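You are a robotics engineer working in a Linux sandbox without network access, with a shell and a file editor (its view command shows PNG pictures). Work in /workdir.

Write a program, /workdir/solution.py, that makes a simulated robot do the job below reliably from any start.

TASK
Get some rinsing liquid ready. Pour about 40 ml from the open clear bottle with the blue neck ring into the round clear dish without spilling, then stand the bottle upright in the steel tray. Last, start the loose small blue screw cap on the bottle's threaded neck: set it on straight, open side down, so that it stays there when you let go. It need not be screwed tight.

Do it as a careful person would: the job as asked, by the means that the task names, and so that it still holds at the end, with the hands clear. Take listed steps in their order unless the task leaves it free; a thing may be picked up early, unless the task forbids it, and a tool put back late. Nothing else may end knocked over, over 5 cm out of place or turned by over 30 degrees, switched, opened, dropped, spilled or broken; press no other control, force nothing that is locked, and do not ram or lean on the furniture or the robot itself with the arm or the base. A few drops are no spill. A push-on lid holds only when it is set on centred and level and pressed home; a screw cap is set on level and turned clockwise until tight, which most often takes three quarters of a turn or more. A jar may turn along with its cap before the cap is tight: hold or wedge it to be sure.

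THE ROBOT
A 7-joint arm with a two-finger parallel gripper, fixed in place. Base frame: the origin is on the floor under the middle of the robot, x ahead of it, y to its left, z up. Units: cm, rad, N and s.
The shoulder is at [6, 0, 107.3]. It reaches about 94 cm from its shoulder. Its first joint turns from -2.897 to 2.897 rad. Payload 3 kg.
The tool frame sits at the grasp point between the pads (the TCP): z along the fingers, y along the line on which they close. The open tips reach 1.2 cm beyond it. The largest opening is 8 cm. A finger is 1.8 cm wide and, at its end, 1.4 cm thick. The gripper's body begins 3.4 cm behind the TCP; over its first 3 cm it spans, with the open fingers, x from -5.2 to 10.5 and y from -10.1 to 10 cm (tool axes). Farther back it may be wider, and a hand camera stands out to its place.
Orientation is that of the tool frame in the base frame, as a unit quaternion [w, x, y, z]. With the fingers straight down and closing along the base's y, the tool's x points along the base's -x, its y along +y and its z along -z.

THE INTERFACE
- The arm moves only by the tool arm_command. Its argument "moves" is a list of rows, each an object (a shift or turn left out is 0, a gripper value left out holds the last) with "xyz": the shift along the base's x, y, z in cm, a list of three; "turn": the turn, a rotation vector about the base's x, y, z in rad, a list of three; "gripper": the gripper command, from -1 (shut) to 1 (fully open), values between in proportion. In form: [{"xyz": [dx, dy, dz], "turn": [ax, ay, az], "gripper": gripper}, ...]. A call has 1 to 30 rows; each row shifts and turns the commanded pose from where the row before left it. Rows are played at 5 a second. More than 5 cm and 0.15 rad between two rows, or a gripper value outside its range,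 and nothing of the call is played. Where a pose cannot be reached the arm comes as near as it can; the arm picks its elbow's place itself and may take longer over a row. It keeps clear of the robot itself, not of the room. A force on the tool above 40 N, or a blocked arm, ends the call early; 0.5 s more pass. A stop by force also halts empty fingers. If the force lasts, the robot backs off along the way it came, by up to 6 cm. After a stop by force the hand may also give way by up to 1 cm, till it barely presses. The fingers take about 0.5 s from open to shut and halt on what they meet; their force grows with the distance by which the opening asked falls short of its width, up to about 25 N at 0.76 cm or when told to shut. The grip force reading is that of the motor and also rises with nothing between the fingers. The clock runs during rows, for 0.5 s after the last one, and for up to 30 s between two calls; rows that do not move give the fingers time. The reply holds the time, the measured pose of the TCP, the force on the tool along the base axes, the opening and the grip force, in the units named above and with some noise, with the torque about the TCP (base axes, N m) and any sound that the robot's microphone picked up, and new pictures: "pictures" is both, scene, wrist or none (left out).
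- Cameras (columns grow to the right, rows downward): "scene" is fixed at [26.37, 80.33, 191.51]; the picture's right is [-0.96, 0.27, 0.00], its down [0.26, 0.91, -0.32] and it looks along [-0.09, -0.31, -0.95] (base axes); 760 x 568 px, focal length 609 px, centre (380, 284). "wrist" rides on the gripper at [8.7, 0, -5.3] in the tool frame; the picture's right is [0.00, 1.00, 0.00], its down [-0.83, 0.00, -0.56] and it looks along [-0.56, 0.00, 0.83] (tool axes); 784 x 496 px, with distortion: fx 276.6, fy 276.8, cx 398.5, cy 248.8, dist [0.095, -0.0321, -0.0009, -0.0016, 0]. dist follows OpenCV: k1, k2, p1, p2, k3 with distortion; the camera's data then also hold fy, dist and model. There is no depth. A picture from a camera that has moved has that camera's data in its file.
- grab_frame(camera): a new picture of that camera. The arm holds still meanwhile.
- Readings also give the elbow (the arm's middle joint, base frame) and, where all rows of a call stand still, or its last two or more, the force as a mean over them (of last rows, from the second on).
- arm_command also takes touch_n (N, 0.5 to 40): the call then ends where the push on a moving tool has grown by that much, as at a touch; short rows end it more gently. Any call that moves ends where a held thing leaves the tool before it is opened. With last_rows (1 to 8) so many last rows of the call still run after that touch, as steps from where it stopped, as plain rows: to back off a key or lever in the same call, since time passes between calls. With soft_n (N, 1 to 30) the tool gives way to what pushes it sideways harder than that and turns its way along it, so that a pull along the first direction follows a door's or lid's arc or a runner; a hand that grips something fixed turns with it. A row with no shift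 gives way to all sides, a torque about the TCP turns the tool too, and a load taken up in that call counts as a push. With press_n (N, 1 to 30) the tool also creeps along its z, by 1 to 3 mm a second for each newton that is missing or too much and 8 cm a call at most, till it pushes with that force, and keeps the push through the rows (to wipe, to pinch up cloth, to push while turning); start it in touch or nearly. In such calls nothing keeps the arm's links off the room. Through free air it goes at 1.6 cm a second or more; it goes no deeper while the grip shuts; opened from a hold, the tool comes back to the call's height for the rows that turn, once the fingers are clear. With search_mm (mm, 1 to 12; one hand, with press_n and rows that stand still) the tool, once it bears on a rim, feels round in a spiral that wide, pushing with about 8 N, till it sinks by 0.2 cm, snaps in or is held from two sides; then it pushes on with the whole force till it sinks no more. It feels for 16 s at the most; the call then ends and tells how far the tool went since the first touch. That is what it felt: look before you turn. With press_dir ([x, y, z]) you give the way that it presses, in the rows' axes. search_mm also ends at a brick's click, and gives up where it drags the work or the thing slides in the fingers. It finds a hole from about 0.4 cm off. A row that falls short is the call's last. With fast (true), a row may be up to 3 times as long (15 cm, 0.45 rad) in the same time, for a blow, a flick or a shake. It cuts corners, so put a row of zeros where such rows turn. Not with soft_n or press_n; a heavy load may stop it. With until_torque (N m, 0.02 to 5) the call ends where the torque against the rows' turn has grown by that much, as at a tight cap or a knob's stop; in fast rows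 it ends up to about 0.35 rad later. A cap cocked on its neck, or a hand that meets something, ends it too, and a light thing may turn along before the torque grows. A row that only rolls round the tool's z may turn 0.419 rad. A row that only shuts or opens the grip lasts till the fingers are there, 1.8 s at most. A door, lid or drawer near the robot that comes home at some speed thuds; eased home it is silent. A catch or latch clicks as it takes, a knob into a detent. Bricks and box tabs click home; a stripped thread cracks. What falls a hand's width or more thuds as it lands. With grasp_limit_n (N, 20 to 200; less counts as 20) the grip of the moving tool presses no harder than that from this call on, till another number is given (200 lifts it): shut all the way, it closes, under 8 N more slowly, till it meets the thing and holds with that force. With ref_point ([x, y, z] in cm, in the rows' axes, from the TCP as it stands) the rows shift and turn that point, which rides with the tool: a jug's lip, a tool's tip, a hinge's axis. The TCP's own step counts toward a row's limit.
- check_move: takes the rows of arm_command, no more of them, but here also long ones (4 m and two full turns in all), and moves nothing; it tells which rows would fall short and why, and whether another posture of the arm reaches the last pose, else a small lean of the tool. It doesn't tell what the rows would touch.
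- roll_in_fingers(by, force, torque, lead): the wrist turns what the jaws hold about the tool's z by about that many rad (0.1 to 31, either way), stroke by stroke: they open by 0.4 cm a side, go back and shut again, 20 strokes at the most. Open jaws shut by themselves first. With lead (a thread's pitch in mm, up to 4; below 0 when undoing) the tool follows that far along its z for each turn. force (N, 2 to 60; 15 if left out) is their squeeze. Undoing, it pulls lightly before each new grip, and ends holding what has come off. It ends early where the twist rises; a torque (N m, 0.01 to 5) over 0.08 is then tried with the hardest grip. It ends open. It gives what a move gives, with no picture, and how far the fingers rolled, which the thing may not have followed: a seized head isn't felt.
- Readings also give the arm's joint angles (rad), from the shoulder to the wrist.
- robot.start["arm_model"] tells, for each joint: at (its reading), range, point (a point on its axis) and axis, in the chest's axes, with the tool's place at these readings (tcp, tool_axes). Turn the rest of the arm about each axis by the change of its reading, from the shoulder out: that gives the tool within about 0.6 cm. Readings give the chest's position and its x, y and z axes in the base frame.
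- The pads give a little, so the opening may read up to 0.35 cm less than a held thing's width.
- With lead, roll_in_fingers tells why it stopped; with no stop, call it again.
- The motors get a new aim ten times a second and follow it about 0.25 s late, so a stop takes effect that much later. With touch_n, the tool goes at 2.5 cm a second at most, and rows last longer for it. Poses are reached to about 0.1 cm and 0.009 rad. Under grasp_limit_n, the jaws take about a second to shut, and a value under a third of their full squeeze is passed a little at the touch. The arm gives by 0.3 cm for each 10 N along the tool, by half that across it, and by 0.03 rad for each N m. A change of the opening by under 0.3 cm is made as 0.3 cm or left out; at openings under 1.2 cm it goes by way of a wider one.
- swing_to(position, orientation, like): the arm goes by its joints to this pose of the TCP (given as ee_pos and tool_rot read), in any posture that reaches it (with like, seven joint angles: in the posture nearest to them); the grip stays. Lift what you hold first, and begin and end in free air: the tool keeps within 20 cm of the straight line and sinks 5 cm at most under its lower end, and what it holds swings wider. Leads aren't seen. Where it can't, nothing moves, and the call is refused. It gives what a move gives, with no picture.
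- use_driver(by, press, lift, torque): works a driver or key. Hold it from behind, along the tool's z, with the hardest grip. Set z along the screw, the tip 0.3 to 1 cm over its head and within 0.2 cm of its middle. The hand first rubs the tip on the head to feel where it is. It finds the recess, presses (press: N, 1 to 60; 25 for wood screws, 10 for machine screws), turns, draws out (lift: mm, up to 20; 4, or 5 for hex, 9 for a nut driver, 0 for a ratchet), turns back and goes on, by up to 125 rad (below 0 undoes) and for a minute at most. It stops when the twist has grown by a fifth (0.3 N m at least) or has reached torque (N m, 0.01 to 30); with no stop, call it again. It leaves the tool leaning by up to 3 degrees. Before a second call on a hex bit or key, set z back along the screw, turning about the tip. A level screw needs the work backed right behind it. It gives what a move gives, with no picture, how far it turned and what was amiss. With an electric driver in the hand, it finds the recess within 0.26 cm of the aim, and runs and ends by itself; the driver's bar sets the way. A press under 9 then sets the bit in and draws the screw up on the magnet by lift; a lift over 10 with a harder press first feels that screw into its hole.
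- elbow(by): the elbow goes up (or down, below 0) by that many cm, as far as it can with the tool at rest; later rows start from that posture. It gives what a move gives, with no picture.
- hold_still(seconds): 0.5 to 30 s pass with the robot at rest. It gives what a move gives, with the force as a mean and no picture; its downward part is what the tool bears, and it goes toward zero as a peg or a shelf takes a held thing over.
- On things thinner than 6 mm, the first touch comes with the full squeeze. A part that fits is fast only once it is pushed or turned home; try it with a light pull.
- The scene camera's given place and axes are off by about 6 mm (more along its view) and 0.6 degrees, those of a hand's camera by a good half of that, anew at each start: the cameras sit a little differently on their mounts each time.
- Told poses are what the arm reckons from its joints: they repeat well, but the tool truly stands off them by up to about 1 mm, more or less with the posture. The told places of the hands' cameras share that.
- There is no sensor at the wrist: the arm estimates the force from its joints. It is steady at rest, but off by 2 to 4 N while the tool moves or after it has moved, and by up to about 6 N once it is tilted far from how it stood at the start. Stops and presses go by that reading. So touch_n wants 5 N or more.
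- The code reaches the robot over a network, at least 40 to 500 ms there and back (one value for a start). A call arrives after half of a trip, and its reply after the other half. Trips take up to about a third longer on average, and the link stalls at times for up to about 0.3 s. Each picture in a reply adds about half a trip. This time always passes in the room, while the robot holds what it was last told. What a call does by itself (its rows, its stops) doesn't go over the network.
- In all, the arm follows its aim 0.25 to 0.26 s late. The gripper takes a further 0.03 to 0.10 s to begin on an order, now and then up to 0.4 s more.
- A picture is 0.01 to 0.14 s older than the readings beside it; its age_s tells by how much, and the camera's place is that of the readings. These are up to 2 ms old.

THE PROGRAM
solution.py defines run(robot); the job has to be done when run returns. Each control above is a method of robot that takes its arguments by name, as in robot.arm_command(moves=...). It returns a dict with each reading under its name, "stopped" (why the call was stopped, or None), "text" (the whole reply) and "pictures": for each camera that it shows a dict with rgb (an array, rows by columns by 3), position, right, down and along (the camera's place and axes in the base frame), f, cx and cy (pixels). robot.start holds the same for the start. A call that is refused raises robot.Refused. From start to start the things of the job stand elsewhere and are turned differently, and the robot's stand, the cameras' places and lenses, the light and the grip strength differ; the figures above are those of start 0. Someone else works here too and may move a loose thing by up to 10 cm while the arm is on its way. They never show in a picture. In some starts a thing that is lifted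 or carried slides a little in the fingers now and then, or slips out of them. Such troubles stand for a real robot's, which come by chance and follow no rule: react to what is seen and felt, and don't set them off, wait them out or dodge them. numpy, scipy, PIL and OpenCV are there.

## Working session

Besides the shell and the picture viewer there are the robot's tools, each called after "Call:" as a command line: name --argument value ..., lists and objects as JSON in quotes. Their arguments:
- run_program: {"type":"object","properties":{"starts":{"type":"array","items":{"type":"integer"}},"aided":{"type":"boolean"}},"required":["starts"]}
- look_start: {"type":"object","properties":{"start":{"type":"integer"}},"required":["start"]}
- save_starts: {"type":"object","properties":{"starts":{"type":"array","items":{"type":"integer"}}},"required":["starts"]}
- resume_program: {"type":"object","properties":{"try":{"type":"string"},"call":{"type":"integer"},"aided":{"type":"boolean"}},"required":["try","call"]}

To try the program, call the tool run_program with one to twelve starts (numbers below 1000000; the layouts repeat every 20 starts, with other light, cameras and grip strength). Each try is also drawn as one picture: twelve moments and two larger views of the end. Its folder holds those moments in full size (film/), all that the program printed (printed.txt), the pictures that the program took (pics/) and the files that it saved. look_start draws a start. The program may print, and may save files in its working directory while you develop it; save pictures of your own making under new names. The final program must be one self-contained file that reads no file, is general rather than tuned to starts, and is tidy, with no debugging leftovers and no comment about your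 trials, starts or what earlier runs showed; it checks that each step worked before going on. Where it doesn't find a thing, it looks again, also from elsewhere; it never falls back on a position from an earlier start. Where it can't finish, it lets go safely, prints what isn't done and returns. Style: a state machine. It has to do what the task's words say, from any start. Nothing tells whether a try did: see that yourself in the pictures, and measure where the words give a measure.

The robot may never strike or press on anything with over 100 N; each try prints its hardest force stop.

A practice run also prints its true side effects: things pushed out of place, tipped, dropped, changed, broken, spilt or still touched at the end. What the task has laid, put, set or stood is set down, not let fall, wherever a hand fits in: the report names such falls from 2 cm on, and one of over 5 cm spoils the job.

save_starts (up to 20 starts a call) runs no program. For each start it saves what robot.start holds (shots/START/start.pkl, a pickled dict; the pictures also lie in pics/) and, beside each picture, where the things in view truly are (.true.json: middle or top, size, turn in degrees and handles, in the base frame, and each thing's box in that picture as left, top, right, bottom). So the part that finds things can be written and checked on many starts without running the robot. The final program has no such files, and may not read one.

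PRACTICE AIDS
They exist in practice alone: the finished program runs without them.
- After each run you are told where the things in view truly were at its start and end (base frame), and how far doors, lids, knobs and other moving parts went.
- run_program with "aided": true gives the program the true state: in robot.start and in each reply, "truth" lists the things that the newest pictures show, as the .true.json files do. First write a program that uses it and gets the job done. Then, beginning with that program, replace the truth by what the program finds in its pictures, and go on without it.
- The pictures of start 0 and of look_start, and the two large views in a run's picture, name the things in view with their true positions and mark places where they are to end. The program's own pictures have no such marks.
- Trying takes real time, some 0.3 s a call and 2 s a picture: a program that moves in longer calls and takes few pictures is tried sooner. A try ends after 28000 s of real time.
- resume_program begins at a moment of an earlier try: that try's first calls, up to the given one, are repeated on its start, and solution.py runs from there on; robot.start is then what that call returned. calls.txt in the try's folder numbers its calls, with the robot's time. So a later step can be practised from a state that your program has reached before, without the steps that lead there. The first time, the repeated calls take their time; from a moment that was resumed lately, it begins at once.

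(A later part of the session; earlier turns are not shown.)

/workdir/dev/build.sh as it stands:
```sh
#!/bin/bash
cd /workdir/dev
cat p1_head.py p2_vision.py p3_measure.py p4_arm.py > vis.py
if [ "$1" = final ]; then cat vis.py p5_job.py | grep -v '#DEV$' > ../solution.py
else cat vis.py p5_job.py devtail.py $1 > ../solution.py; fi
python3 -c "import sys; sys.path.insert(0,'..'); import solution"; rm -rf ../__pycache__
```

```bash
cd /workdir/dev; cat p5_job.py devtail.py; cat /workdir/runs/008_start13/printed.txt
```

```text
# ---------------------------------------------------------------- the job

WANTED_ML, SHORT_BY_ML = 40.0, 2.5
ML_PER_CM = np.pi * LIQUID_RADIUS ** 2
# Tilted by POUR_TILT, the bottle drains to POUR_LEVEL; each further rad lowers that by LEVEL_PER_RAD.
POUR_TILT, POUR_LEVEL, LEVEL_PER_RAD = np.radians(82.0), 7.3, 24.0
DRAIN_SECONDS = 6.0
PEEK_TILT = np.radians(60.0)

GRIP_HEIGHT, CARRY_HEIGHT, SWING_HEIGHT = 8.5, 5.0, 30.0
CAP_GRIP_HEIGHT, CAP_OPENING = 1.5, 4.8
OPEN = 8.0
REACH, MOVED_BY = 92.0, 12.0

BOTTLE_PROFILE = np.array([[2.75, 0, 0], [2.75, 0, 5.0], [2.75, 0, 7.5], [2.75, 0, 9.8],
                           [2.1, 0, 11.4], [1.5, 0, RING_HEIGHT], [1.2, 0, BOTTLE_HEIGHT]])


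def holding(held, foot, azimuth, tilt=0.0):
    """The tool pose that puts a thing's foot at foot, tipped toward azimuth; held is its pose in the tool."""
    axes = turn(UP * azimuth) @ turn([0.0, tilt, 0.0]) @ held.axes.T
    return Pose(foot - axes @ held.position, axes)


def plain_hold(height, pitch):
    """The pose in the tool of a thing gripped squarely at height, the fingers pitched down."""
    axes = facing(0.0, pitch).T
    return Pose(axes @ (-height * UP), axes)


def pouring(held, dish, azimuth, tilt):
    """The tool pose with the bottle's lip over the dish and its body just clear of the rim."""
    profile = BOTTLE_PROFILE @ (turn(UP * azimuth) @ turn([0.0, tilt, 0.0])).T
    back = 1.0 + 8.0 * ramp(tilt, PEEK_TILT, 0.0)
    foot = dish - back * heading(azimuth) - profile[-1]
    foot[2] = dish[2] + DISH_HEIGHT + 1.2 - profile[:, 2].min()
    return holding(held, foot, azimuth, tilt)


class Job:
    """The state machine: each state does one step, checks it and names the next state."""

    VISITS = 8

    def __init__(self, robot):
        self.robot = robot
        self.arm = Arm(robot)
        self.model = Kinematics(robot.start)
        self.mount = Mount()
        self.things = {}
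        self.in_scene = {}
        self.bench = np.r_[self.model.shoulder[:2], BENCH_Z]
        self.side = -1.0
        self.azimuth = 0.0
        self.held = None
        self.carrying = None
        self.full_level = self.level = None
        self.tilt_bias = 0.0
        self.done = {"pour 40 ml into the dish": False, "stand the bottle in the tray": False,
                     "start the cap on the neck": False}

    def run(self):
        state, visits = self.survey, {}
        while state is not None:
            name = state.__name__
            visits[name] = visits.get(name, 0) + 1
            if visits[name] > self.VISITS:
                print("giving up:", name, "keeps failing")
                break
            print("%.0f s: %s" % (self.arm.reply["time_s"], name))
            self.robot.tag = name  #DEV
            try:
                state = state()
            except (Trouble, self.robot.Refused) as trouble:
                print("  trouble:", trouble)
                state = self.recover
        for step, done in self.done.items():
            print(("done: " if done else "NOT done: ") + step)

    # ------------------------------------------------------------ looking

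    def wrist_view(self):
        return View(self.arm.picture("wrist"), self.mount.correction)

    def refine(self, view, *names):
        """Updates the things that a wrist picture shows well; returns their names."""
        seen = []
        for name in names:
            known = self.things[name].foot
            sighting = find(name, view, np.r_[known[:2], self.bench[2]], MOVED_BY)
            if sighting and sighting.score > 0.55 and np.linalg.norm(sighting.foot - view.position) < 60:
                self.things[name] = sighting
                seen.append(name)
                dev_compare(self, name, sighting)  #DEV
        return seen

    def seen_from_above(self, name):
        """Follows a thing by the scene camera, which shows well how far it has moved."""
        known, before = self.things[name], self.in_scene.get(name)
        if before is None:
            return False
        now = find(name, View(self.arm.picture("scene")), before.foot, MOVED_BY)
        if now is None or now.score < 0.7 * before.score:
            return False
        return flat_distance(now.foot, before.foot) < 0.4

    def sight_ring(self, view=None):
        """Measures where the standing bottle is; False if it has gone from where it stood."""
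        view = view or self.wrist_view()
        known = self.things["bottle"].foot
        foot = fit_body(view, RING, known, np.eye(3))
        if foot is None or flat_distance(foot, known) > 1.5:
            sighting = find("bottle", view, known, MOVED_BY)
            if sighting is None:
                raise Trouble("the bottle is not in view")
            foot = fit_body(view, RING, sighting.foot, np.eye(3))
            if foot is None or flat_distance(foot, known) > 1.5:
                self.things["bottle"] = sighting
                self.mount.new_place()
                return False
        foot = self.mount.add(view, foot + RING_HEIGHT * UP) - RING_HEIGHT * UP
        view.remount(self.mount.correction)
        self.things["bottle"] = Sighting(foot, None, 1.0)
        dev_compare(self, "bottle", self.things["bottle"])  #DEV
        return True

    def check_bottle_hold(self):
        """Measures how the bottle sits in the fingers, about whose pads it may have turned."""
        view, tool = self.wrist_view(), self.arm.pose
        axes = tool.axes @ self.held.axes
        foot = fit_body(view, RING, tool.position + tool.axes @ self.held.position, axes, search=0.8)
        if foot is None or not 5.0 < self.arm.opening < 5.9:
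            raise Trouble("the bottle is not in the fingers as it was")
        ring = (foot + RING_HEIGHT * axes[:, 2] - tool.position) @ tool.axes
        axis = unit(ring - self.pinch)
        lean = np.cross([1.0, 0.0, 0.0], axis)
        self.held = Pose(ring - RING_HEIGHT * axis, turn(lean) @ facing(0.0).T)
        print("    ring in hand", ring, "lean", np.degrees(lean), self.arm.opening)  #DEV
        return view

    def read_level(self):
        view, tool = self.check_bottle_hold(), self.arm.pose
        level, clearness = liquid_level(view, tool.position + tool.axes @ self.held.position,
                                        tool.axes @ self.held.axes[:, 2])
        print("    level", level, clearness)  #DEV
        return level

    # ------------------------------------------------------------ planning

    def outward(self, point):
        return bearing(point - self.model.shoulder)

    def room(self, poses, opening, *names):
        """The least gap between the hand at poses and the named things."""
        points = np.vstack([pose.position + hand_points(opening) @ pose.axes.T for pose in poses])
        return min(clearance(points, name, self.things[name]) for name in names)

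    def ease(self, poses):
        """The arm's least margin along poses."""
        joints = self.model.posture_for(poses[0])
        return -np.inf if joints is None else self.model.follow(poses, joints)[0]

    def best_azimuth(self, point, side, poses_for, *obstacles):
        """Of the ways to face point from one side, the one with most margin and room: (merit, azimuth)."""
        choices = []
        for aside in np.radians(np.arange(15, 101, 7)):
            azimuth = self.outward(point) + side * aside
            poses = poses_for(azimuth)
            merit = min(self.ease(poses), 0.5)
            if obstacles:
                merit = min(merit, (self.room(poses, OPEN, *obstacles) - 0.4) / 2)
            choices.append((merit - 0.05 * abs(aside - 0.95), azimuth))
        return max(choices)

    def entry(self, held, foot, azimuth):
        """The hand's way in to a standing bottle, from behind and above."""
        grip = holding(held, foot, azimuth)
        return [shifted(grip, up * UP - back * heading(azimuth))
                for back, up in ((9.0, 5.0), (4.5, 1.0), (0.0, 0.0))]

    def plan_grasp(self, side):
        foot, held = self.things["bottle"].foot, plain_hold(GRIP_HEIGHT, 0.0)
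        return self.best_azimuth(foot, side, lambda a: self.entry(held, foot, a), "dish", "tray")

    def plan_pour(self, side, held):
        dish = self.things["dish"].foot
        tilts = np.radians([0, 20, 40, 60, 75, 90])
        return self.best_azimuth(dish, side, lambda a: [pouring(held, dish, a, t) for t in tilts])

    def plan_stand(self, side, held):
        foot = self.place_in_tray()
        return self.best_azimuth(foot, side, lambda a: self.entry(held, foot, a), "dish", "tray")

    def place_in_tray(self):
        """The tray's middle, or a little along it if that leaves the hand more room at the cap."""
        tray, cap = self.things["tray"], self.things["cap"]
        places = [tray.foot + along * heading(tray.yaw) + TRAY_FLOOR * UP for along in (0, -0.8, 0.8, -1.6, 1.6)]
        return max(places, key=lambda place: min(flat_distance(place, cap.foot), 11.0))

    # ------------------------------------------------------------ moving

    def rise(self, height):
        lift = self.bench[2] + height - self.arm.aim.position[2]
        if lift > 0.1:
            self.arm.go(shifted(self.arm.aim, lift * UP))

    def swing(self, pose):
        joints = self.model.posture_for(pose)
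        if joints is None:
            raise Trouble("a pose is out of reach")
        self.arm.swing(pose, joints)

    def carry(self, target, azimuth):
        """Takes the upright bottle to a tool pose, turning the hand through the way between."""
        self.arm.go(target, speed=14.0, spin=0.5)
        self.azimuth = azimuth

    def lower(self, target, force=6.0):
        """Sinks toward target; True if it met something on the way."""
        for _ in range(4):
            before = self.arm.pose.position
            if self.arm.play(self.arm.eased([target], 2.0, 0.3), touch_n=force):
                return False
            print("    touch", self.arm.reply["stopped"], self.arm.pose.position - target.position, self.arm.reply["ft_force"])  #DEV
            if np.linalg.norm(self.arm.pose.position - before) < 0.3:
                break
        return True

    # ------------------------------------------------------------ states

    def survey(self):
        scene = View(self.arm.picture("scene"))
        for name in FINDERS:
            sighting = find(name, scene, self.bench, REACH)
            if sighting:
                self.things[name] = self.in_scene[name] = sighting
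        if len(self.things) < len(FINDERS):
            raise Trouble("not all things are in view")
        return self.view_bottle

    def view_bottle(self):
        """Looks at the bottle from above, from two directions, which also calibrates the camera."""
        held = plain_hold(GRIP_HEIGHT, 0.0)
        merits = {side: min(self.plan_grasp(side)[0], self.plan_pour(side, held)[0], self.plan_stand(side, held)[0])
                  for side in (-1.0, 1.0)}
        print("    merits", merits)  #DEV
        self.side = max(merits, key=lambda side: merits[side] - 0.1 * side)

        def above(azimuth, height, back):
            return Pose(self.things["bottle"].foot + height * UP - back * heading(azimuth), facing(azimuth, 0.95))

        outward = self.outward(self.things["bottle"].foot)
        azimuths = [a for a in outward + self.side * np.radians(np.arange(10, 111, 10))
                    if self.ease([above(a, SWING_HEIGHT, 7.0), above(a, 18.0, 2.0)]) > 0.25]
        if not azimuths:
            raise Trouble("the bottle is out of reach")
        self.rise(SWING_HEIGHT)
        self.swing(above(azimuths[-1], SWING_HEIGHT, 7.0))
        view = self.wrist_view()
        if not self.refine(view, "bottle"):
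            raise Trouble("the bottle is not in view")
        self.mount.new_place()
        self.sight_ring(view)
        views = [view]
        for azimuth in (azimuths[-1], azimuths[0]):
            self.arm.go(above(azimuth, 18.0, 2.0))
            views.append(self.wrist_view())
            if not self.sight_ring(views[-1]):
                return self.view_bottle
        self.views = views
        return self.grasp_bottle

    def grasp_bottle(self):
        held = plain_hold(GRIP_HEIGHT, 0.0)
        merit, self.azimuth = self.plan_grasp(self.side)
        if merit < 0:
            raise Trouble("there is no room to take the bottle")
        for stage in range(3):
            pose = self.entry(held, self.things["bottle"].foot, self.azimuth)[stage]
            if stage == 0:
                self.arm.go(shifted(pose, 7.0 * UP), pose)
            else:
                self.arm.go(pose, speed=9.0)
            view = self.wrist_view()
            if not self.sight_ring(view):
                return self.back_off
            print("    standing level", liquid_level(view, self.things["bottle"].foot, UP))  #DEV
            if stage == 0:
                self.views.append(view)
        foot, tool = self.things["bottle"].foot, self.arm.pose
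        self.bench[2] = foot[2]
        for view in self.views:
            self.refine(view.remount(self.mount.correction), "dish", "tray", "cap")
        self.arm.go(shifted(self.arm.aim, foot + GRIP_HEIGHT * UP - tool.position))
        self.arm.grip(0.0, grasp_limit_n=40)
        tool = self.arm.pose
        self.carrying = "bottle"
        self.held = Pose((foot - tool.position) @ tool.axes, held.axes)
        self.pinch = np.array([0.0, 0.0, ((foot + GRIP_HEIGHT * UP - tool.position) @ tool.axes)[2]])
        self.read_level()
        self.arm.go(shifted(self.arm.aim, CARRY_HEIGHT * UP), speed=8.0)
        self.check_bottle_hold()
        return self.go_to_dish

    def back_off(self):
        self.arm.go(shifted(self.arm.aim, 12.0 * UP - 4.0 * heading(self.azimuth)))
        return self.view_bottle

    def go_to_dish(self):
        merit, azimuth = self.plan_pour(self.side, self.held)
        print("    merit", merit, np.degrees(azimuth - self.outward(self.things["dish"].foot)))  #DEV
        if merit < 0:
            raise Trouble("the dish is out of reach")
        self.carry(pouring(self.held, self.things["dish"].foot, azimuth, 0.0), azimuth)
        self.arm.wait(1.0)
        self.level = self.read_level()
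        if self.full_level is None:
            self.full_level = self.level
        return self.pour

    def tip(self, start, end, spin):
        tilts = np.linspace(start, end, int(abs(end - start) / 0.15) + 2)[1:]
        self.arm.go(*(pouring(self.held, self.things["dish"].foot, self.azimuth, t) for t in tilts),
                    speed=12.0, spin=spin)

    def bottle_tilt(self):
        return float(np.arccos((self.arm.pose.axes @ self.held.axes)[2, 2]))

    def pour(self):
        """One dose: tips the bottle till it drains to a set level, rights it and reads the level."""
        missing = WANTED_ML - (self.full_level - self.level) * ML_PER_CM
        print("  %.1f ml poured so far" % (WANTED_ML - missing))
        if missing < SHORT_BY_ML:
            self.done["pour 40 ml into the dish"] = True
< truncated lines 335-352 >
...DRAIN_SECONDS)
        reached = self.bottle_tilt()
        self.check_bottle_hold()  #DEV
        self.tip(tilt, 0.0, 0.6)
        self.arm.wait(1.0)
        before, self.level = self.level, self.read_level()
        print("    DOSE tilt %.2f reached %.2f from %.2f aim %.2f got %.2f" % (np.degrees(tilt), np.degrees(reached), before, aim, self.level))  #DEV
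        self.tilt_bias = reached - POUR_TILT - (POUR_LEVEL - self.level) / LEVEL_PER_RAD
        return self.pour

    def go_to_tray(self):
        print("    tray still there", self.seen_from_above("tray"))  #DEV
        merit, azimuth = self.plan_stand(self.side, self.held)
        if merit < 0:
            raise Trouble("there is no room at the tray")
        self.carry(holding(self.held, self.place_in_tray() + (CARRY_HEIGHT - TRAY_FLOOR) * UP, azimuth), azimuth)
        return self.stand_bottle

    def stand_bottle(self):
        self.read_level()
        place = self.place_in_tray()
        self.arm.go(holding(self.held, place + 2.8 * UP, self.azimuth), speed=8.0)
        touched = self.lower(holding(self.held, place - 0.5 * UP, self.azimuth))
        tool = self.arm.pose
        foot = tool.position + tool.axes @ self.held.position
        print("    set down", touched, foot - place)  #DEV
        if not touched or foot[2] - place[2] > 0.6:
            raise Trouble("the bottle does not stand on the tray's floor")
        self.arm.grip(OPEN)
        self.carrying = None
        self.things["bottle"] = Sighting(np.r_[foot[:2], place[2]], None, 1.0)
        self.mount.new_place()
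        out = self.entry(plain_hold(GRIP_HEIGHT, 0.0), self.things["bottle"].foot, self.azimuth)
        self.arm.go(out[1], speed=9.0)
        view = self.wrist_view()
        self.sight_ring(view)
        print("    standing level", liquid_level(view, self.things["bottle"].foot, UP))  #DEV
        self.arm.go(out[0])
        view = self.wrist_view()
        self.sight_ring(view)
        print("    standing level", liquid_level(view, self.things["bottle"].foot, UP))  #DEV
        self.refine(view, "tray")
        self.done["stand the bottle in the tray"] = True
        return self.view_cap

    def plan_cap(self):
        """The azimuth and pitch at which the hand takes the cap with most room."""
        cap, choices = self.things["cap"].foot, []
        for pitch in np.radians([90, 105, 75, 120]):
            held = plain_hold(CAP_GRIP_HEIGHT, pitch)
            for aside in np.radians(np.arange(-285, 16, 15)):
                azimuth = self.outward(cap) + aside
                poses = [holding(held, cap + up * UP, azimuth) for up in (0.0, 3.0, 7.0, 11.0)]
                room = self.room(poses, CAP_OPENING, "bottle", "dish", "tray")
                if room > 0.2:
                    merit = min(self.ease([poses[0], holding(held, cap + 24.0 * UP, azimuth)]), room / 4, 0.5)
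                    choices.append((merit - 0.02 * abs(aside + 1.3) - 0.5 * abs(pitch - np.pi / 2), azimuth, pitch))
            if choices and max(choices)[0] > 0.2:
                break
        if not choices or max(choices)[0] < -0.3:
            raise Trouble("there is no room to take the cap")
        print("    cap plan", max(choices))  #DEV
        return max(choices)[1:]

    def view_cap(self):
        self.azimuth, self.pitch = self.plan_cap()
        self.rise(26.0)
        self.swing(holding(plain_hold(CAP_GRIP_HEIGHT, self.pitch), self.things["cap"].foot + 24.0 * UP, self.azimuth))
        before = self.things["cap"].foot
        view = self.wrist_view()
        if "cap" not in self.refine(view, "cap", "tray"):
            raise Trouble("the cap is not in view")
        return self.view_cap if flat_distance(before, self.things["cap"].foot) > 1.0 else self.grasp_cap

    def grasp_cap(self):
        held = plain_hold(CAP_GRIP_HEIGHT, self.pitch)
        foot = self.things["cap"].foot
        for up in (8.0, 2.5, 0.0):
            self.arm.go(holding(held, foot + up * UP, self.azimuth), speed=16.0 if up > 3 else 8.0,
                        gripper=CAP_OPENING / 4 - 1)
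            view = self.wrist_view()
            seen = fit_outline(view, view.dye, CAP, foot, 0.008)
            dev_compare(self, "cap", seen)  #DEV
            print("    free fit", fit_body(view, CAP, seen.foot, np.eye(3)))  #DEV
            if seen.score < 0.4:
                self.rise(26.0)
                return self.view_cap
            if up:
                foot = seen.foot
        self.arm.grip(0.0, grasp_limit_n=20)
        tool = self.arm.pose
        self.carrying = "cap"
        self.held = Pose((foot - tool.position) @ tool.axes * [1, 0, 1], held.axes)
        self.check_cap_hold()
        self.rise(24.0)
        self.check_cap_hold()
        return self.view_neck

    def check_cap_hold(self):
        view, tool = self.wrist_view(), self.arm.pose
        foot = fit_body(view, CAP, tool.position + tool.axes @ self.held.position, tool.axes @ self.held.axes)
        print("    cap in hand", self.held.position, foot if foot is None else (foot - tool.position) @ tool.axes, self.arm.opening, self.arm.reply["gripper_force"])  #DEV

    def view_neck(self):
        def over(azimuth, gap):
            return holding(self.held, self.things["bottle"].foot + (BOTTLE_HEIGHT + gap) * UP, azimuth)

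        outward = self.outward(self.things["bottle"].foot)
        starts = sorted(outward + np.radians(np.arange(-270, -84, 15)),
                        key=lambda a: abs((a - self.azimuth + np.pi) % (2 * np.pi) - np.pi))
        start = next((a for a in starts if self.ease([over(a, 8.0)] + [over(a + d, 1.0) for d in (0, 0.7, 1.4)]) > 0.2), None)
        if start is None:
            raise Trouble("the bottle's neck is out of reach")
        self.swing(over(start, 8.0))
        self.mount.new_place()
        if not self.sight_ring():
            return self.view_neck
        for azimuth in (start, start + 0.7, start + 1.4):
            self.arm.go(over(azimuth, 1.0))
            if not self.sight_ring():
                self.rise(24.0)
                return self.view_neck
        self.azimuth = start + 1.4
        return self.set_cap

    def set_cap(self):
        self.check_cap_hold()
        top = self.things["bottle"].foot + BOTTLE_HEIGHT * UP + OFFSET
        target = holding(self.held, top + 0.4 * UP, self.azimuth)
        self.arm.go(target, speed=4.0)
        self.arm.go(shifted(self.arm.aim, target.position - self.arm.pose.position))
        for depth in np.arange(0.2, 1.9, 0.2):
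            self.arm.go(shifted(self.arm.aim, -0.2 * UP))
            print("    depth", self.arm.pose.position - target.position + 0.4 * UP, self.arm.reply["ft_force"], self.arm.reply["text"].count("sound"))  #DEV
            self.wrist_view()
            if self.arm.reply["ft_force"][2] > 7:
                break
        for k in range(3):
            self.arm.go(Pose(self.arm.aim.position, turn(-0.3 * UP) @ self.arm.aim.axes))
            print("    turn", self.arm.pose.position - target.position + 0.4 * UP, self.arm.reply["ft_force"], self.arm.reply["wrist_torque"])  #DEV
        self.wrist_view()
        self.arm.grip(CAP_OPENING + 1)
        self.wrist_view()
        self.arm.go(shifted(self.arm.aim, 4.0 * UP))
        self.wrist_view()
        self.arm.go(shifted(self.arm.aim, 8.0 * UP))
        self.wrist_view()
        return None

    def recover(self):
        return None


OFFSET = np.zeros(3)


def run(robot):
    Job(robot).run()

import pickle as _pickle
class _Logged:
    def __init__(s,robot):
        s._r=robot; s.start=robot.start; s.Refused=robot.Refused; s.log=[dict(robot.start,tag='start')]; s.tag=''
    def __getattr__(s,name):
        f=getattr(s._r,name)
        def call(**kw):
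            rep=f(**kw)
            s.log.append(dict(rep,tag=name+':'+s.tag,kw=kw))
            if 'out of reach' in rep['text'] and name!='check_move': print('   !!',[l for l in rep['text'].split('\n') if 'reach' in l])
            if rep['stopped']: print('   !! call',len(s.log)-1,rep['stopped'])
            return rep
        return call
def _truth(rep,name):
    for t in rep.get('truth',[]):
        if t['name']==name: return t
_run=run
def run(robot):
    np.set_printoptions(precision=3,suppress=True,linewidth=170)
    r=_Logged(robot)
    try: _run(r)
    finally: _pickle.dump(r.log,open('log.pkl','wb'))
_NM={'bottle':'alcohol bottle','cap':'lid','dish':'rinsing dish','tray':'steel parts tray'}
def dev_compare(job,name,s):
    t=_truth(job.arm.reply,_NM[name])
    e='' if t is None else (s.foot-np.r_[np.array(t.get('centre',t.get('top')))[:2],t['foot_top_z'][0] if 'foot_top_z' in t else 86])
    print('    see',name,s.foot,'score %.2f'%s.score,'err',e, job.mount.correction if name=='bottle' else '')
0 s: survey
0 s: view_bottle
    merits {-1.0: np.float64(0.49775811631815864), 1.0: np.float64(0.47943215917222115)}
    see bottle [22.454 59.947 86.   ] score 0.86 err [-0.046 -0.053  0.   ] [0. 0. 0. 0. 0. 0.]
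    see bottle [22.298 60.002 87.112] score 1.00 err [-0.202  0.002  1.112] [-0. -0.  0.  0.  0.  0.]
    see bottle [22.282 59.863 86.655] score 1.00 err [-0.218 -0.137  0.655] [ 0.     0.001 -0.    -0.     0.005  0.002]
    see bottle [22.465 59.817 86.652] score 1.00 err [-0.035 -0.183  0.652] [-0.061 -0.164  0.009  0.     0.005  0.003]
14 s: grasp_bottle
    see bottle [22.469 59.818 86.112] score 1.00 err [-0.031 -0.182  0.112] [-0.059 -0.17   0.501 -0.     0.004  0.003]
    standing level (7.300000000000004, 0.7815049290657043)
    see bottle [22.472 59.818 86.107] score 1.00 err [-0.028 -0.182  0.107] [-0.074 -0.198  0.465 -0.002  0.005  0.002]
    standing level (7.280000000000005, 0.870013952255249)
    see bottle [22.471 59.82  86.107] score 1.00 err [-0.029 -0.18   0.107] [-0.095 -0.222  0.444 -0.003  0.006  0.001]
    standing level (7.240000000000005, 0.8907046914100647)
    see tray [ 9.344 66.64  86.107] score 0.98 err [ 0.044 -0.16   0.107] 
    see cap [ 6.914 54.866 86.107] score 0.76 err [-0.086 -0.134  0.107] 
    see tray [ 9.212 66.594 86.107] score 0.55 err [-0.088 -0.206  0.107] 
    see dish [51.986 61.748 86.107] score 0.68 err [-0.214 -0.252  0.107] 
    see tray [ 9.338 66.606 86.107] score 0.98 err [ 0.038 -0.194  0.107] 
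    see dish [52.239 61.877 86.107] score 0.68 err [ 0.039 -0.123  0.107] 
    ring in hand [4.498 0.194 0.006] lean [-0.     0.144  2.467] 5.42
    level 7.220000000000004 0.829090416431427
    ring in hand [4.499 0.168 0.021] lean [ 0.    -0.047  2.133] 5.42
28 s: go_to_dish
    merit 0.4977581163181616 -57.00000000000001
    ring in hand [4.457 0.229 0.04 ] lean [ 0.    -0.299  2.937] 5.42
    level 7.300000000000004 0.6440487504005432
33 s: pour
  0.0 ml poured so far
    ring in hand [4.414 0.235 0.063] lean [ 0.    -0.599  3.045] 5.42
    see dish [52.176 61.804 86.107] score 0.79 err [-0.024 -0.196  0.107] 
    ring in hand [4.341 0.167 0.074] lean [ 0.    -0.758  2.207] 5.42
    ring in hand [4.488 0.183 0.065] lean [ 0.    -0.608  2.338] 5.42
    level 5.9200000000000035 0.6688097715377808
    DOSE tilt 85.37 reached 85.44 from 7.30 aim 5.89 got 5.92
52 s: pour
  29.3 ml poured so far
    ring in hand [4.413 0.232 0.008] lean [-0.     0.109  3.006] 5.42
    see dish [52.152 61.814 86.107] score 0.81 err [-0.048 -0.186  0.107] 
    ring in hand [4.343 0.191 0.068] lean [ 0.    -0.677  2.514] 5.42
    ring in hand [4.481 0.204 0.047] lean [ 0.    -0.385  2.608] 5.42
    level 5.120000000000003 0.5483500361442566
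    DOSE tilt 86.64 reached 86.56 from 5.92 aim 5.42 got 5.12
72 s: pour
  46.3 ml poured so far
72 s: go_to_tray
    tray still there False
76 s: stand_bottle
    ring in hand [ 4.456  0.16  -0.   ] lean [-0.     0.22   2.053] 5.42
    level 5.020000000000003 0.5478140115737915
   !! call 44 stopped in row 12: the force on the tool changed by as much as was asked; the commanded pose now lies on the row's line, as far along as the tool got
    touch stopped in row 12: the force on the tool changed by as much as was asked; the commanded pose now lies on the row's line, as far along as the tool got [-0.013  0.052  0.562] [0.7, -0.1, 0.0]
   !! call 45 stopped in row 3: the force on the tool changed by as much as was asked; the commanded pose now lies on the row's line, as far along as the tool got
    touch stopped in row 3: the force on the tool changed by as much as was asked; the commanded pose now lies on the row's line, as far along as the tool got [-0.033  0.012  0.572] [-0.2, -0.7, -0.4]
    set down True [-0.031  0.053  0.073]
    see bottle [ 9.448 66.29  86.475] score 1.00 err [ 0.048 -0.21   0.075] [-0.095 -0.222  0.444 -0.003  0.006  0.001]
    standing level (4.980000000000002, 0.5922852754592896)
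    see bottle [ 9.437 66.295 86.465] score 1.00 err [ 0.037 -0.205  0.065] [-0.099 -0.216  0.446 -0.003  0.007  0.001]
    standing level (5.3000000000000025, 0.503043532371521)
    see tray [ 9.263 66.615 86.107] score 0.66 err [-0.037 -0.185  0.107] 
88 s: view_cap
    cap plan (np.float64(0.48970796326794896), np.float64(0.768925639891429), np.float64(1.5707963267948966))
    see cap [ 6.945 54.792 86.107] score 0.75 err [-0.055 -0.208  0.107] 
94 s: grasp_cap
    see cap [ 7.021 54.882 86.107] score 0.94 err [ 0.021 -0.118  0.107] 
    free fit [ 6.798 54.641 85.549]
    see cap [ 7.012 54.935 86.107] score 0.82 err [ 0.012 -0.065  0.107] 
    free fit [ 6.813 54.68  85.759]
    see cap [ 7.093 54.923 86.107] score 0.62 err [ 0.093 -0.077  0.107] 
    free fit [ 6.849 54.69  85.83 ]
    cap in hand [0.031 0.    1.484] [-0.234  0.102  1.72 ] 2.9 17.8
    cap in hand [0.031 0.    1.484] [-0.286  0.094  1.756] 2.9 17.4
107 s: view_neck
    see bottle [ 9.461 66.28  86.493] score 1.00 err [ 0.061 -0.22   0.093] [-0.099 -0.216  0.446 -0.003  0.007  0.001]
    see bottle [ 9.476 66.277 86.497] score 1.00 err [ 0.076 -0.223  0.097] [-0.098 -0.209  0.448 -0.002  0.007  0.001]
    see bottle [ 9.454 66.291 86.476] score 1.00 err [ 0.054 -0.209  0.076] [-0.1   -0.196  0.465 -0.002  0.007  0.001]
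    see bottle [ 9.433 66.295 86.455] score 1.00 err [ 0.033 -0.205  0.055] [-0.104 -0.187  0.476 -0.002  0.007  0.001]
116 s: set_cap
    cap in hand [0.031 0.    1.484] [-0.326 -0.016  1.741] 2.9 17.2
    depth [0.024 0.025 0.202] [-0.3, 1.3, -1.1] 0
    depth [0.004 0.015 0.012] [-1.6, 0.2, 1.0] 0
    depth [-0.006  0.015 -0.208] [-0.1, 1.4, 0.1] 0
    depth [ 0.014  0.015 -0.408] [0.4, 0.6, -0.4] 0
    depth [ 0.024  0.035 -0.578] [-0.4, 1.3, 0.0] 0
    depth [ 0.014  0.025 -0.788] [1.2, 0.2, 0.3] 0
    depth [ 0.004  0.045 -0.928] [0.2, 0.2, 1.4] 0
    depth [ 0.004  0.045 -0.928] [0.3, 0.1, 4.1] 0
    depth [-0.006  0.065 -0.938] [0.3, -0.5, 7.4] 0
    turn [-0.026  0.065 -0.948] [0.7, 0.0, 5.1] [0.16, 0.03, 0.02]
    turn [-0.066  0.055 -0.968] [-0.7, 1.4, 5.2] [0.02, -0.12, -0.03]
    turn [-0.056  0.075 -0.988] [-0.5, -0.4, 6.5] [0.09, 0.01, -0.02]
done: pour 40 ml into the dish
done: stand the bottle in the tray
NOT done: start the cap on the neck
```

```bash
cd /workdir/dev; grep -n "def pour" p5_job.py; sed -n '/def pour(self)/,/def go_to_tray/p' p5_job.py; cat mos.py; ls /workdir/runs/008_start13 /workdir/runs/008_start13/pics | head -80; cat /workdir/runs/008_start13/calls.txt | head -120
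```

```text
31:def pouring(held, dish, azimuth, tilt):
329:    def pour(self):
    def pour(self):
        """One dose: tips the bottle till it drains to a set level, rights it and reads the level."""
        missing = WANTED_ML - (self.full_level - self.level) * ML_PER_CM
        print("  %.1f ml poured so far" % (WANTED_ML - missing))
        if missing < SHORT_BY_ML:
            self.done["pour 40 ml into the dish"] = True
            return self.go_to_tray
        dose = missing if missing < 20 else missing - 10
        aim = self.level - dose / ML_PER_CM
        tilt = POUR_TILT + (POUR_LEVEL - aim) / LEVEL_PER_RAD + self.tilt_bias

        self.tip(0.0, PEEK_TILT, 0.6)
        before = self.things["dish"].foot
        view = self.check_bottle_hold()
        dish = fit_outline(view, np.minimum(view.grey, 0.6), DISH, before, 0.02, search=1.0)
        dev_compare(self, "dish", dish)  #DEV
        if dish.score < 0.45:
            self.refine(view, "dish")
            self.tip(PEEK_TILT, 0.0, 0.6)
            return self.go_to_dish
        self.things["dish"] = dish
        self.tip(PEEK_TILT, tilt - 0.02, 0.35)
        self.tip(tilt - 0.02, 2 * tilt - 0.02 - self.bottle_tilt(), 0.35)
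        self.arm.wait(DRAIN_SECONDS)
        reached = self.bottle_tilt()
        self.check_bottle_hold()  #DEV
        self.tip(tilt, 0.0, 0.6)
        self.arm.wait(1.0)
        before, self.level = self.level, self.read_level()
        print("    DOSE tilt %.2f reached %.2f from %.2f aim %.2f got %.2f" % (np.degrees(tilt), np.degrees(reached), before, aim, self.level))  #DEV
        self.tilt_bias = reached - POUR_TILT - (POUR_LEVEL - self.level) / LEVEL_PER_RAD
        return self.pour

    def go_to_tray(self):
import pickle,sys,cv2,numpy as np
def mosaic(ims,cols,out,labels=None,scale=1):
    ims=[cv2.resize(np.ascontiguousarray(i),None,fx=scale,fy=scale,interpolation=cv2.INTER_CUBIC if scale>1 else cv2.INTER_AREA) for i in ims]
    h=max(i.shape[0] for i in ims); w=max(i.shape[1] for i in ims)
    T=[]
    for k,i in enumerate(ims):
        if i.ndim==2: i=np.dstack([i]*3)
        t=np.zeros((h,w,3),np.uint8); t[:i.shape[0],:i.shape[1]]=i
        if labels: cv2.putText(t,str(labels[k]),(4,16),0,0.55,(255,255,0),2)
        T.append(t)
    while len(T)%cols: T.append(T[0]*0)
    cv2.imwrite(out,np.vstack([np.hstack(T[i:i+cols]) for i in range(0,len(T),cols)])[:,:,::-1])
if __name__=='__main__':
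    L=pickle.load(open(f'/workdir/runs/{sys.argv[1]}/log.pkl','rb'))
    idx=[int(x) for x in sys.argv[3].split(',')]
    cols=int(sys.argv[4]); sc=float(sys.argv[5])
    crop=[int(x) for x in sys.argv[6].split(',')] if len(sys.argv)>6 else (0,0,9999,9999)
    mosaic([L[i]['pictures'][sys.argv[2]]['rgb'][crop[1]:crop[3],crop[0]:crop[2]] for i in idx],cols,'/workdir/pics/v.png',[f"{i} {L[i]['tag']}" for i in idx],sc)
/workdir/runs/008_start13:
calls.txt
film
film.png
log.pkl
pics
printed.txt
solution.py

/workdir/runs/008_start13/pics:
000_scene.json
000_scene.png
000_wrist.json
000_wrist.png
001_scene.json
001_scene.png
004_wrist.json
004_wrist.png
006_wrist.json
006_wrist.png
009_wrist.json
009_wrist.png
011_wrist.json
011_wrist.png
014_wrist.json
014_wrist.png
016_wrist.json
016_wrist.png
020_wrist.json
020_wrist.png
022_wrist.json
022_wrist.png
026_wrist.json
026_wrist.png
029_wrist.json
029_wrist.png
034_wrist.json
034_wrist.png
038_wrist.json
038_wrist.png
040_wrist.json
040_wrist.png
046_wrist.json
046_wrist.png
050_wrist.json
050_wrist.png
051_scene.json
051_scene.png
053_wrist.json
053_wrist.png
061_wrist.json
061_wrist.png
063_wrist.json
063_wrist.png
067_wrist.json
067_wrist.png
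070_wrist.json
070_wrist.png
072_wrist.json
072_wrist.png
074_wrist.json
074_wrist.png
077_wrist.json
077_wrist.png
079_wrist.json
079_wrist.png
081_wrist.json
081_wrist.png
084_wrist.json
084_wrist.png
086_wrist.json
086_wrist.png
089_wrist.json
089_wrist.png
090_wrist.json
090_wrist.png
094_wrist.json
094_wrist.png
096_wrist.json
096_wrist.png
1 0.1 s grab_frame
2 6.8 s swing_to
3 7.0 s grab_frame
4 9.2 s arm_command
5 9.4 s grab_frame
6 13.6 s arm_command
7 13.7 s grab_frame
8 17.6 s arm_command
9 17.7 s grab_frame
10 19.9 s arm_command
11 20.1 s grab_frame
12 22.1 s arm_command
13 22.3 s grab_frame
14 23.9 s arm_command
15 25.4 s arm_command
16 25.5 s grab_frame
17 27.7 s arm_command
18 27.9 s grab_frame
19 31.0 s arm_command
20 32.6 s hold_still
21 32.8 s grab_frame
22 36.0 s arm_command
23 36.2 s grab_frame
24 38.8 s arm_command
25 39.6 s arm_command
26 46.3 s hold_still
27 46.5 s grab_frame
28 50.5 s arm_command
29 52.2 s hold_still
30 52.3 s grab_frame
31 55.6 s arm_command
32 55.7 s grab_frame
33 58.5 s arm_command
34 59.4 s arm_command
35 66.1 s hold_still
36 66.2 s grab_frame
37 70.2 s arm_command
38 71.9 s hold_still
39 72.0 s grab_frame
40 72.4 s grab_frame
41 76.3 s arm_command
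42 76.5 s grab_frame
43 78.3 s arm_command
44 81.4 s arm_command
45 82.8 s arm_command
46 84.3 s arm_command
47 86.2 s arm_command
48 86.3 s grab_frame
49 88.2 s arm_command
50 88.3 s grab_frame
51 90.9 s arm_command
52 94.0 s swing_to
53 94.2 s grab_frame
54 96.8 s arm_command
55 97.0 s grab_frame
56 99.2 s arm_command
57 99.3 s grab_frame
58 101.2 s arm_command
59 101.3 s grab_frame
60 103.5 s arm_command
61 103.7 s grab_frame
62 106.6 s arm_command
63 106.8 s grab_frame
64 108.9 s swing_to
65 109.0 s grab_frame
66 110.8 s arm_command
67 111.0 s grab_frame
68 113.6 s arm_command
69 113.8 s grab_frame
70 116.4 s arm_command
71 116.5 s grab_frame
72 116.8 s grab_frame
73 117.8 s arm_command
74 118.7 s arm_command
75 119.6 s arm_command
76 119.7 s grab_frame
77 120.7 s arm_command
78 120.9 s grab_frame
79 121.8 s arm_command
80 122.0 s grab_frame
81 123.0 s arm_command
82 123.1 s grab_frame
83 124.1 s arm_command
84 124.3 s grab_frame
85 125.5 s arm_command
86 125.7 s grab_frame
87 126.7 s arm_command
88 126.9 s grab_frame
89 127.8 s arm_command
90 128.0 s grab_frame
91 128.9 s arm_command
92 129.1 s grab_frame
93 131.1 s arm_command
94 133.0 s arm_command
95 134.9 s arm_command
96 135.1 s grab_frame
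97 137.1 s arm_command
98 137.2 s grab_frame
99 138.9 s arm_command
100 139.1 s grab_frame
101 141.1 s arm_command
102 141.2 s grab_frame
```

```bash
cd /workdir/dev; python3 mos.py 008_start13 wrist 21,27,30,36,39,42,48,50 2 0.9
```

```text
(no output)
```

View /workdir/pics/v.png

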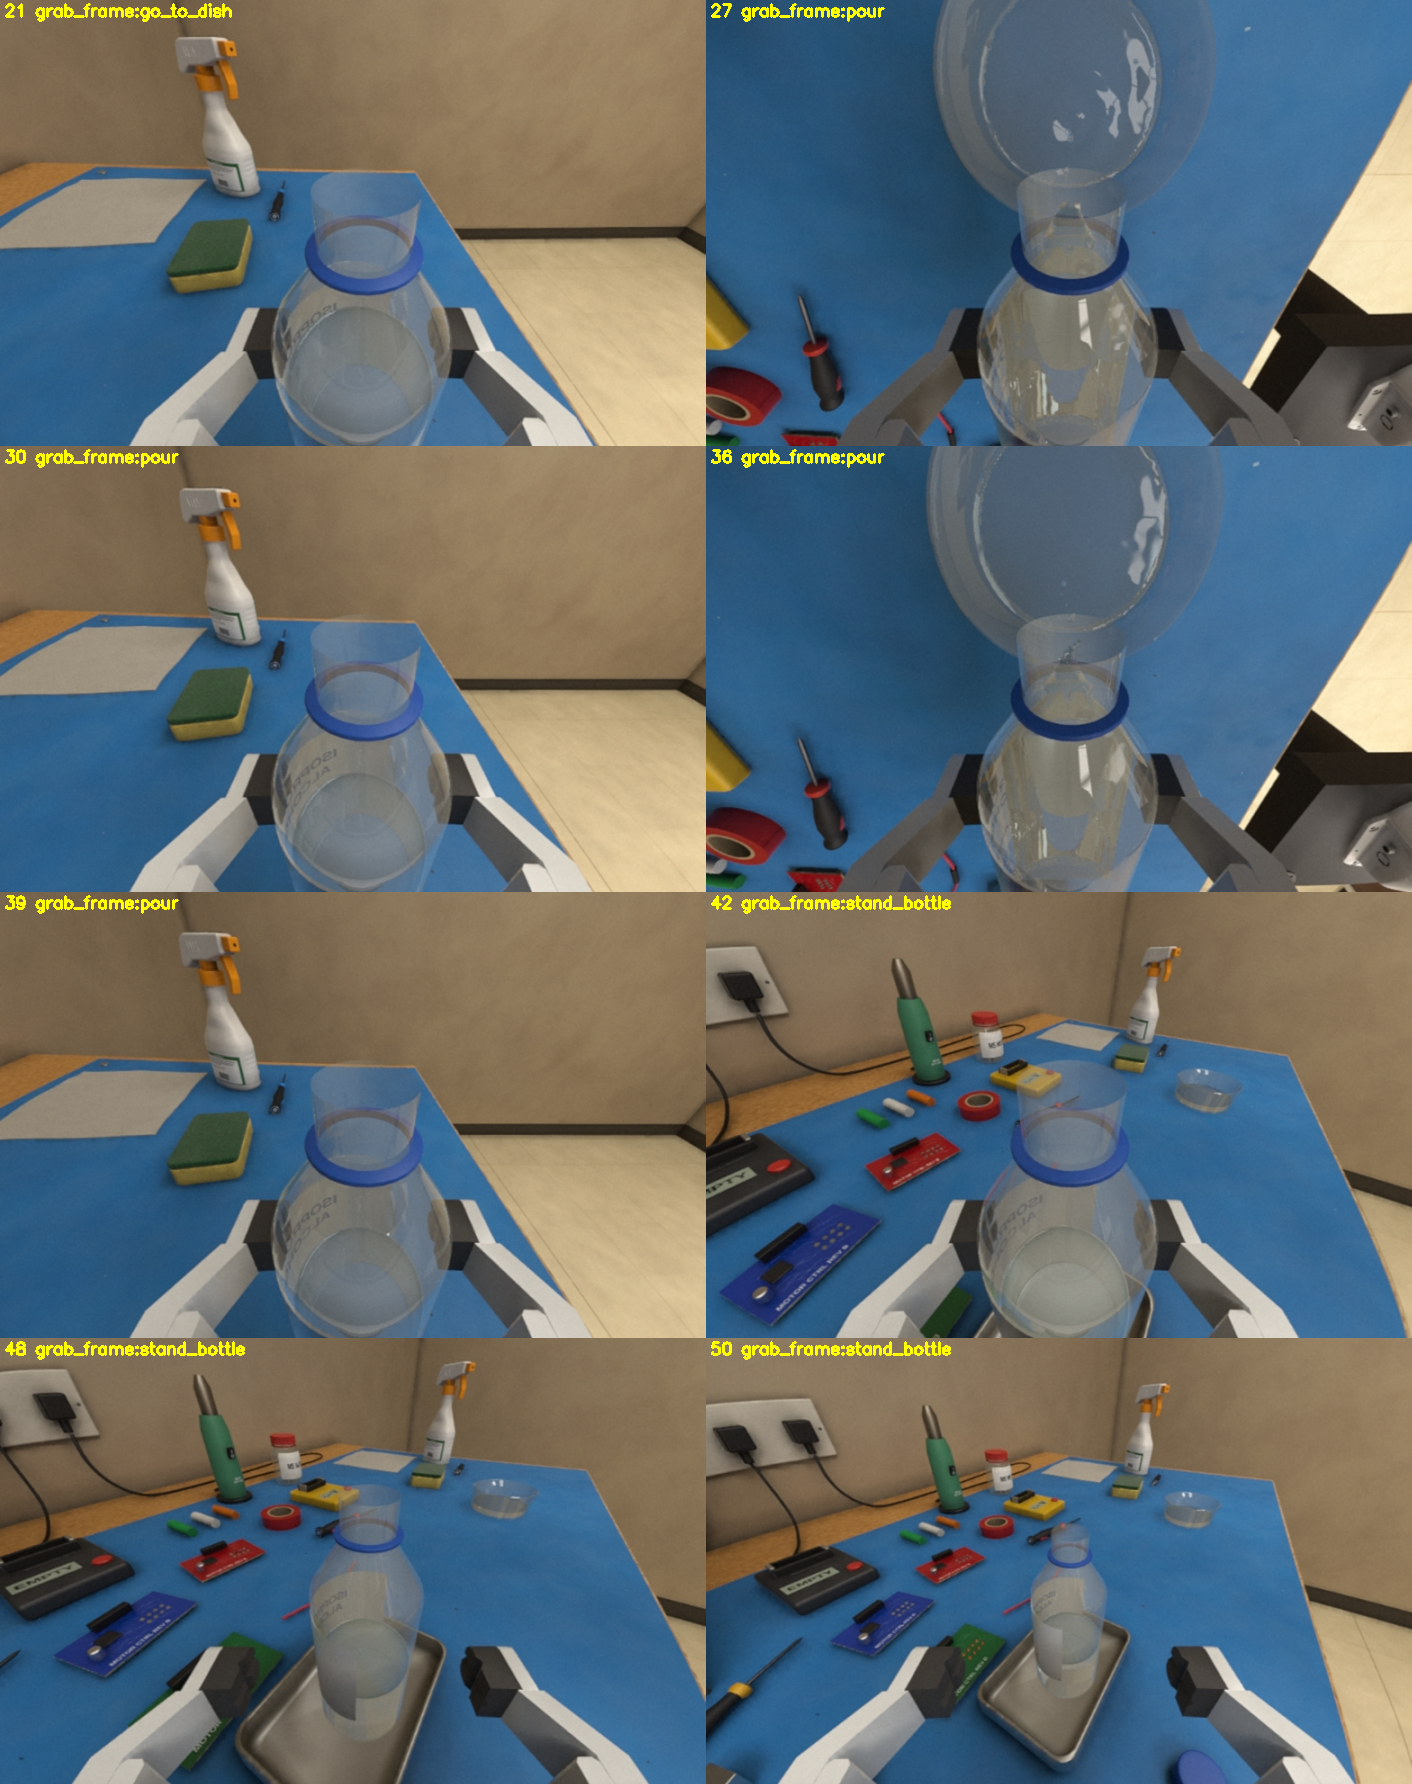

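```bash
cd /workdir/dev; python3 mos.py 008_start13 wrist 59,63,65,71,76,92,96,98,100,102 4 1.1 230,90,570,440
```

```text
(no output)
```

View /workdir/pics/v.png

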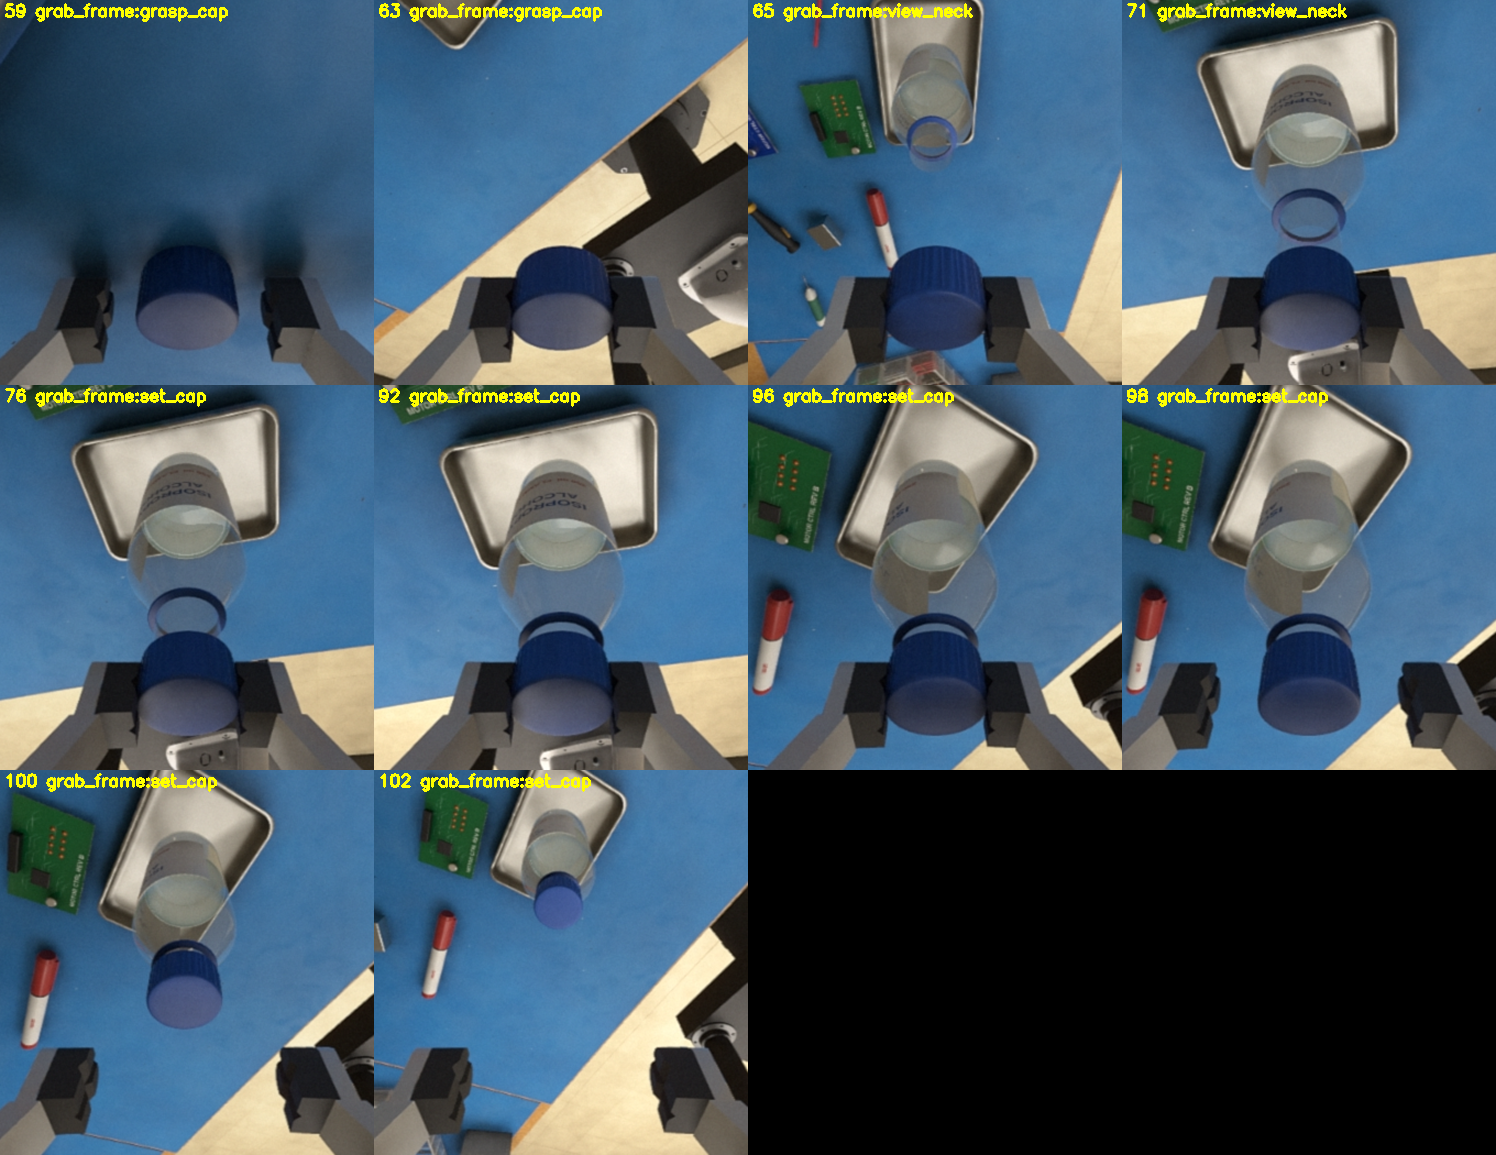

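```bash
cd /workdir/dev; ./build.sh
```

```text
(no output)
```

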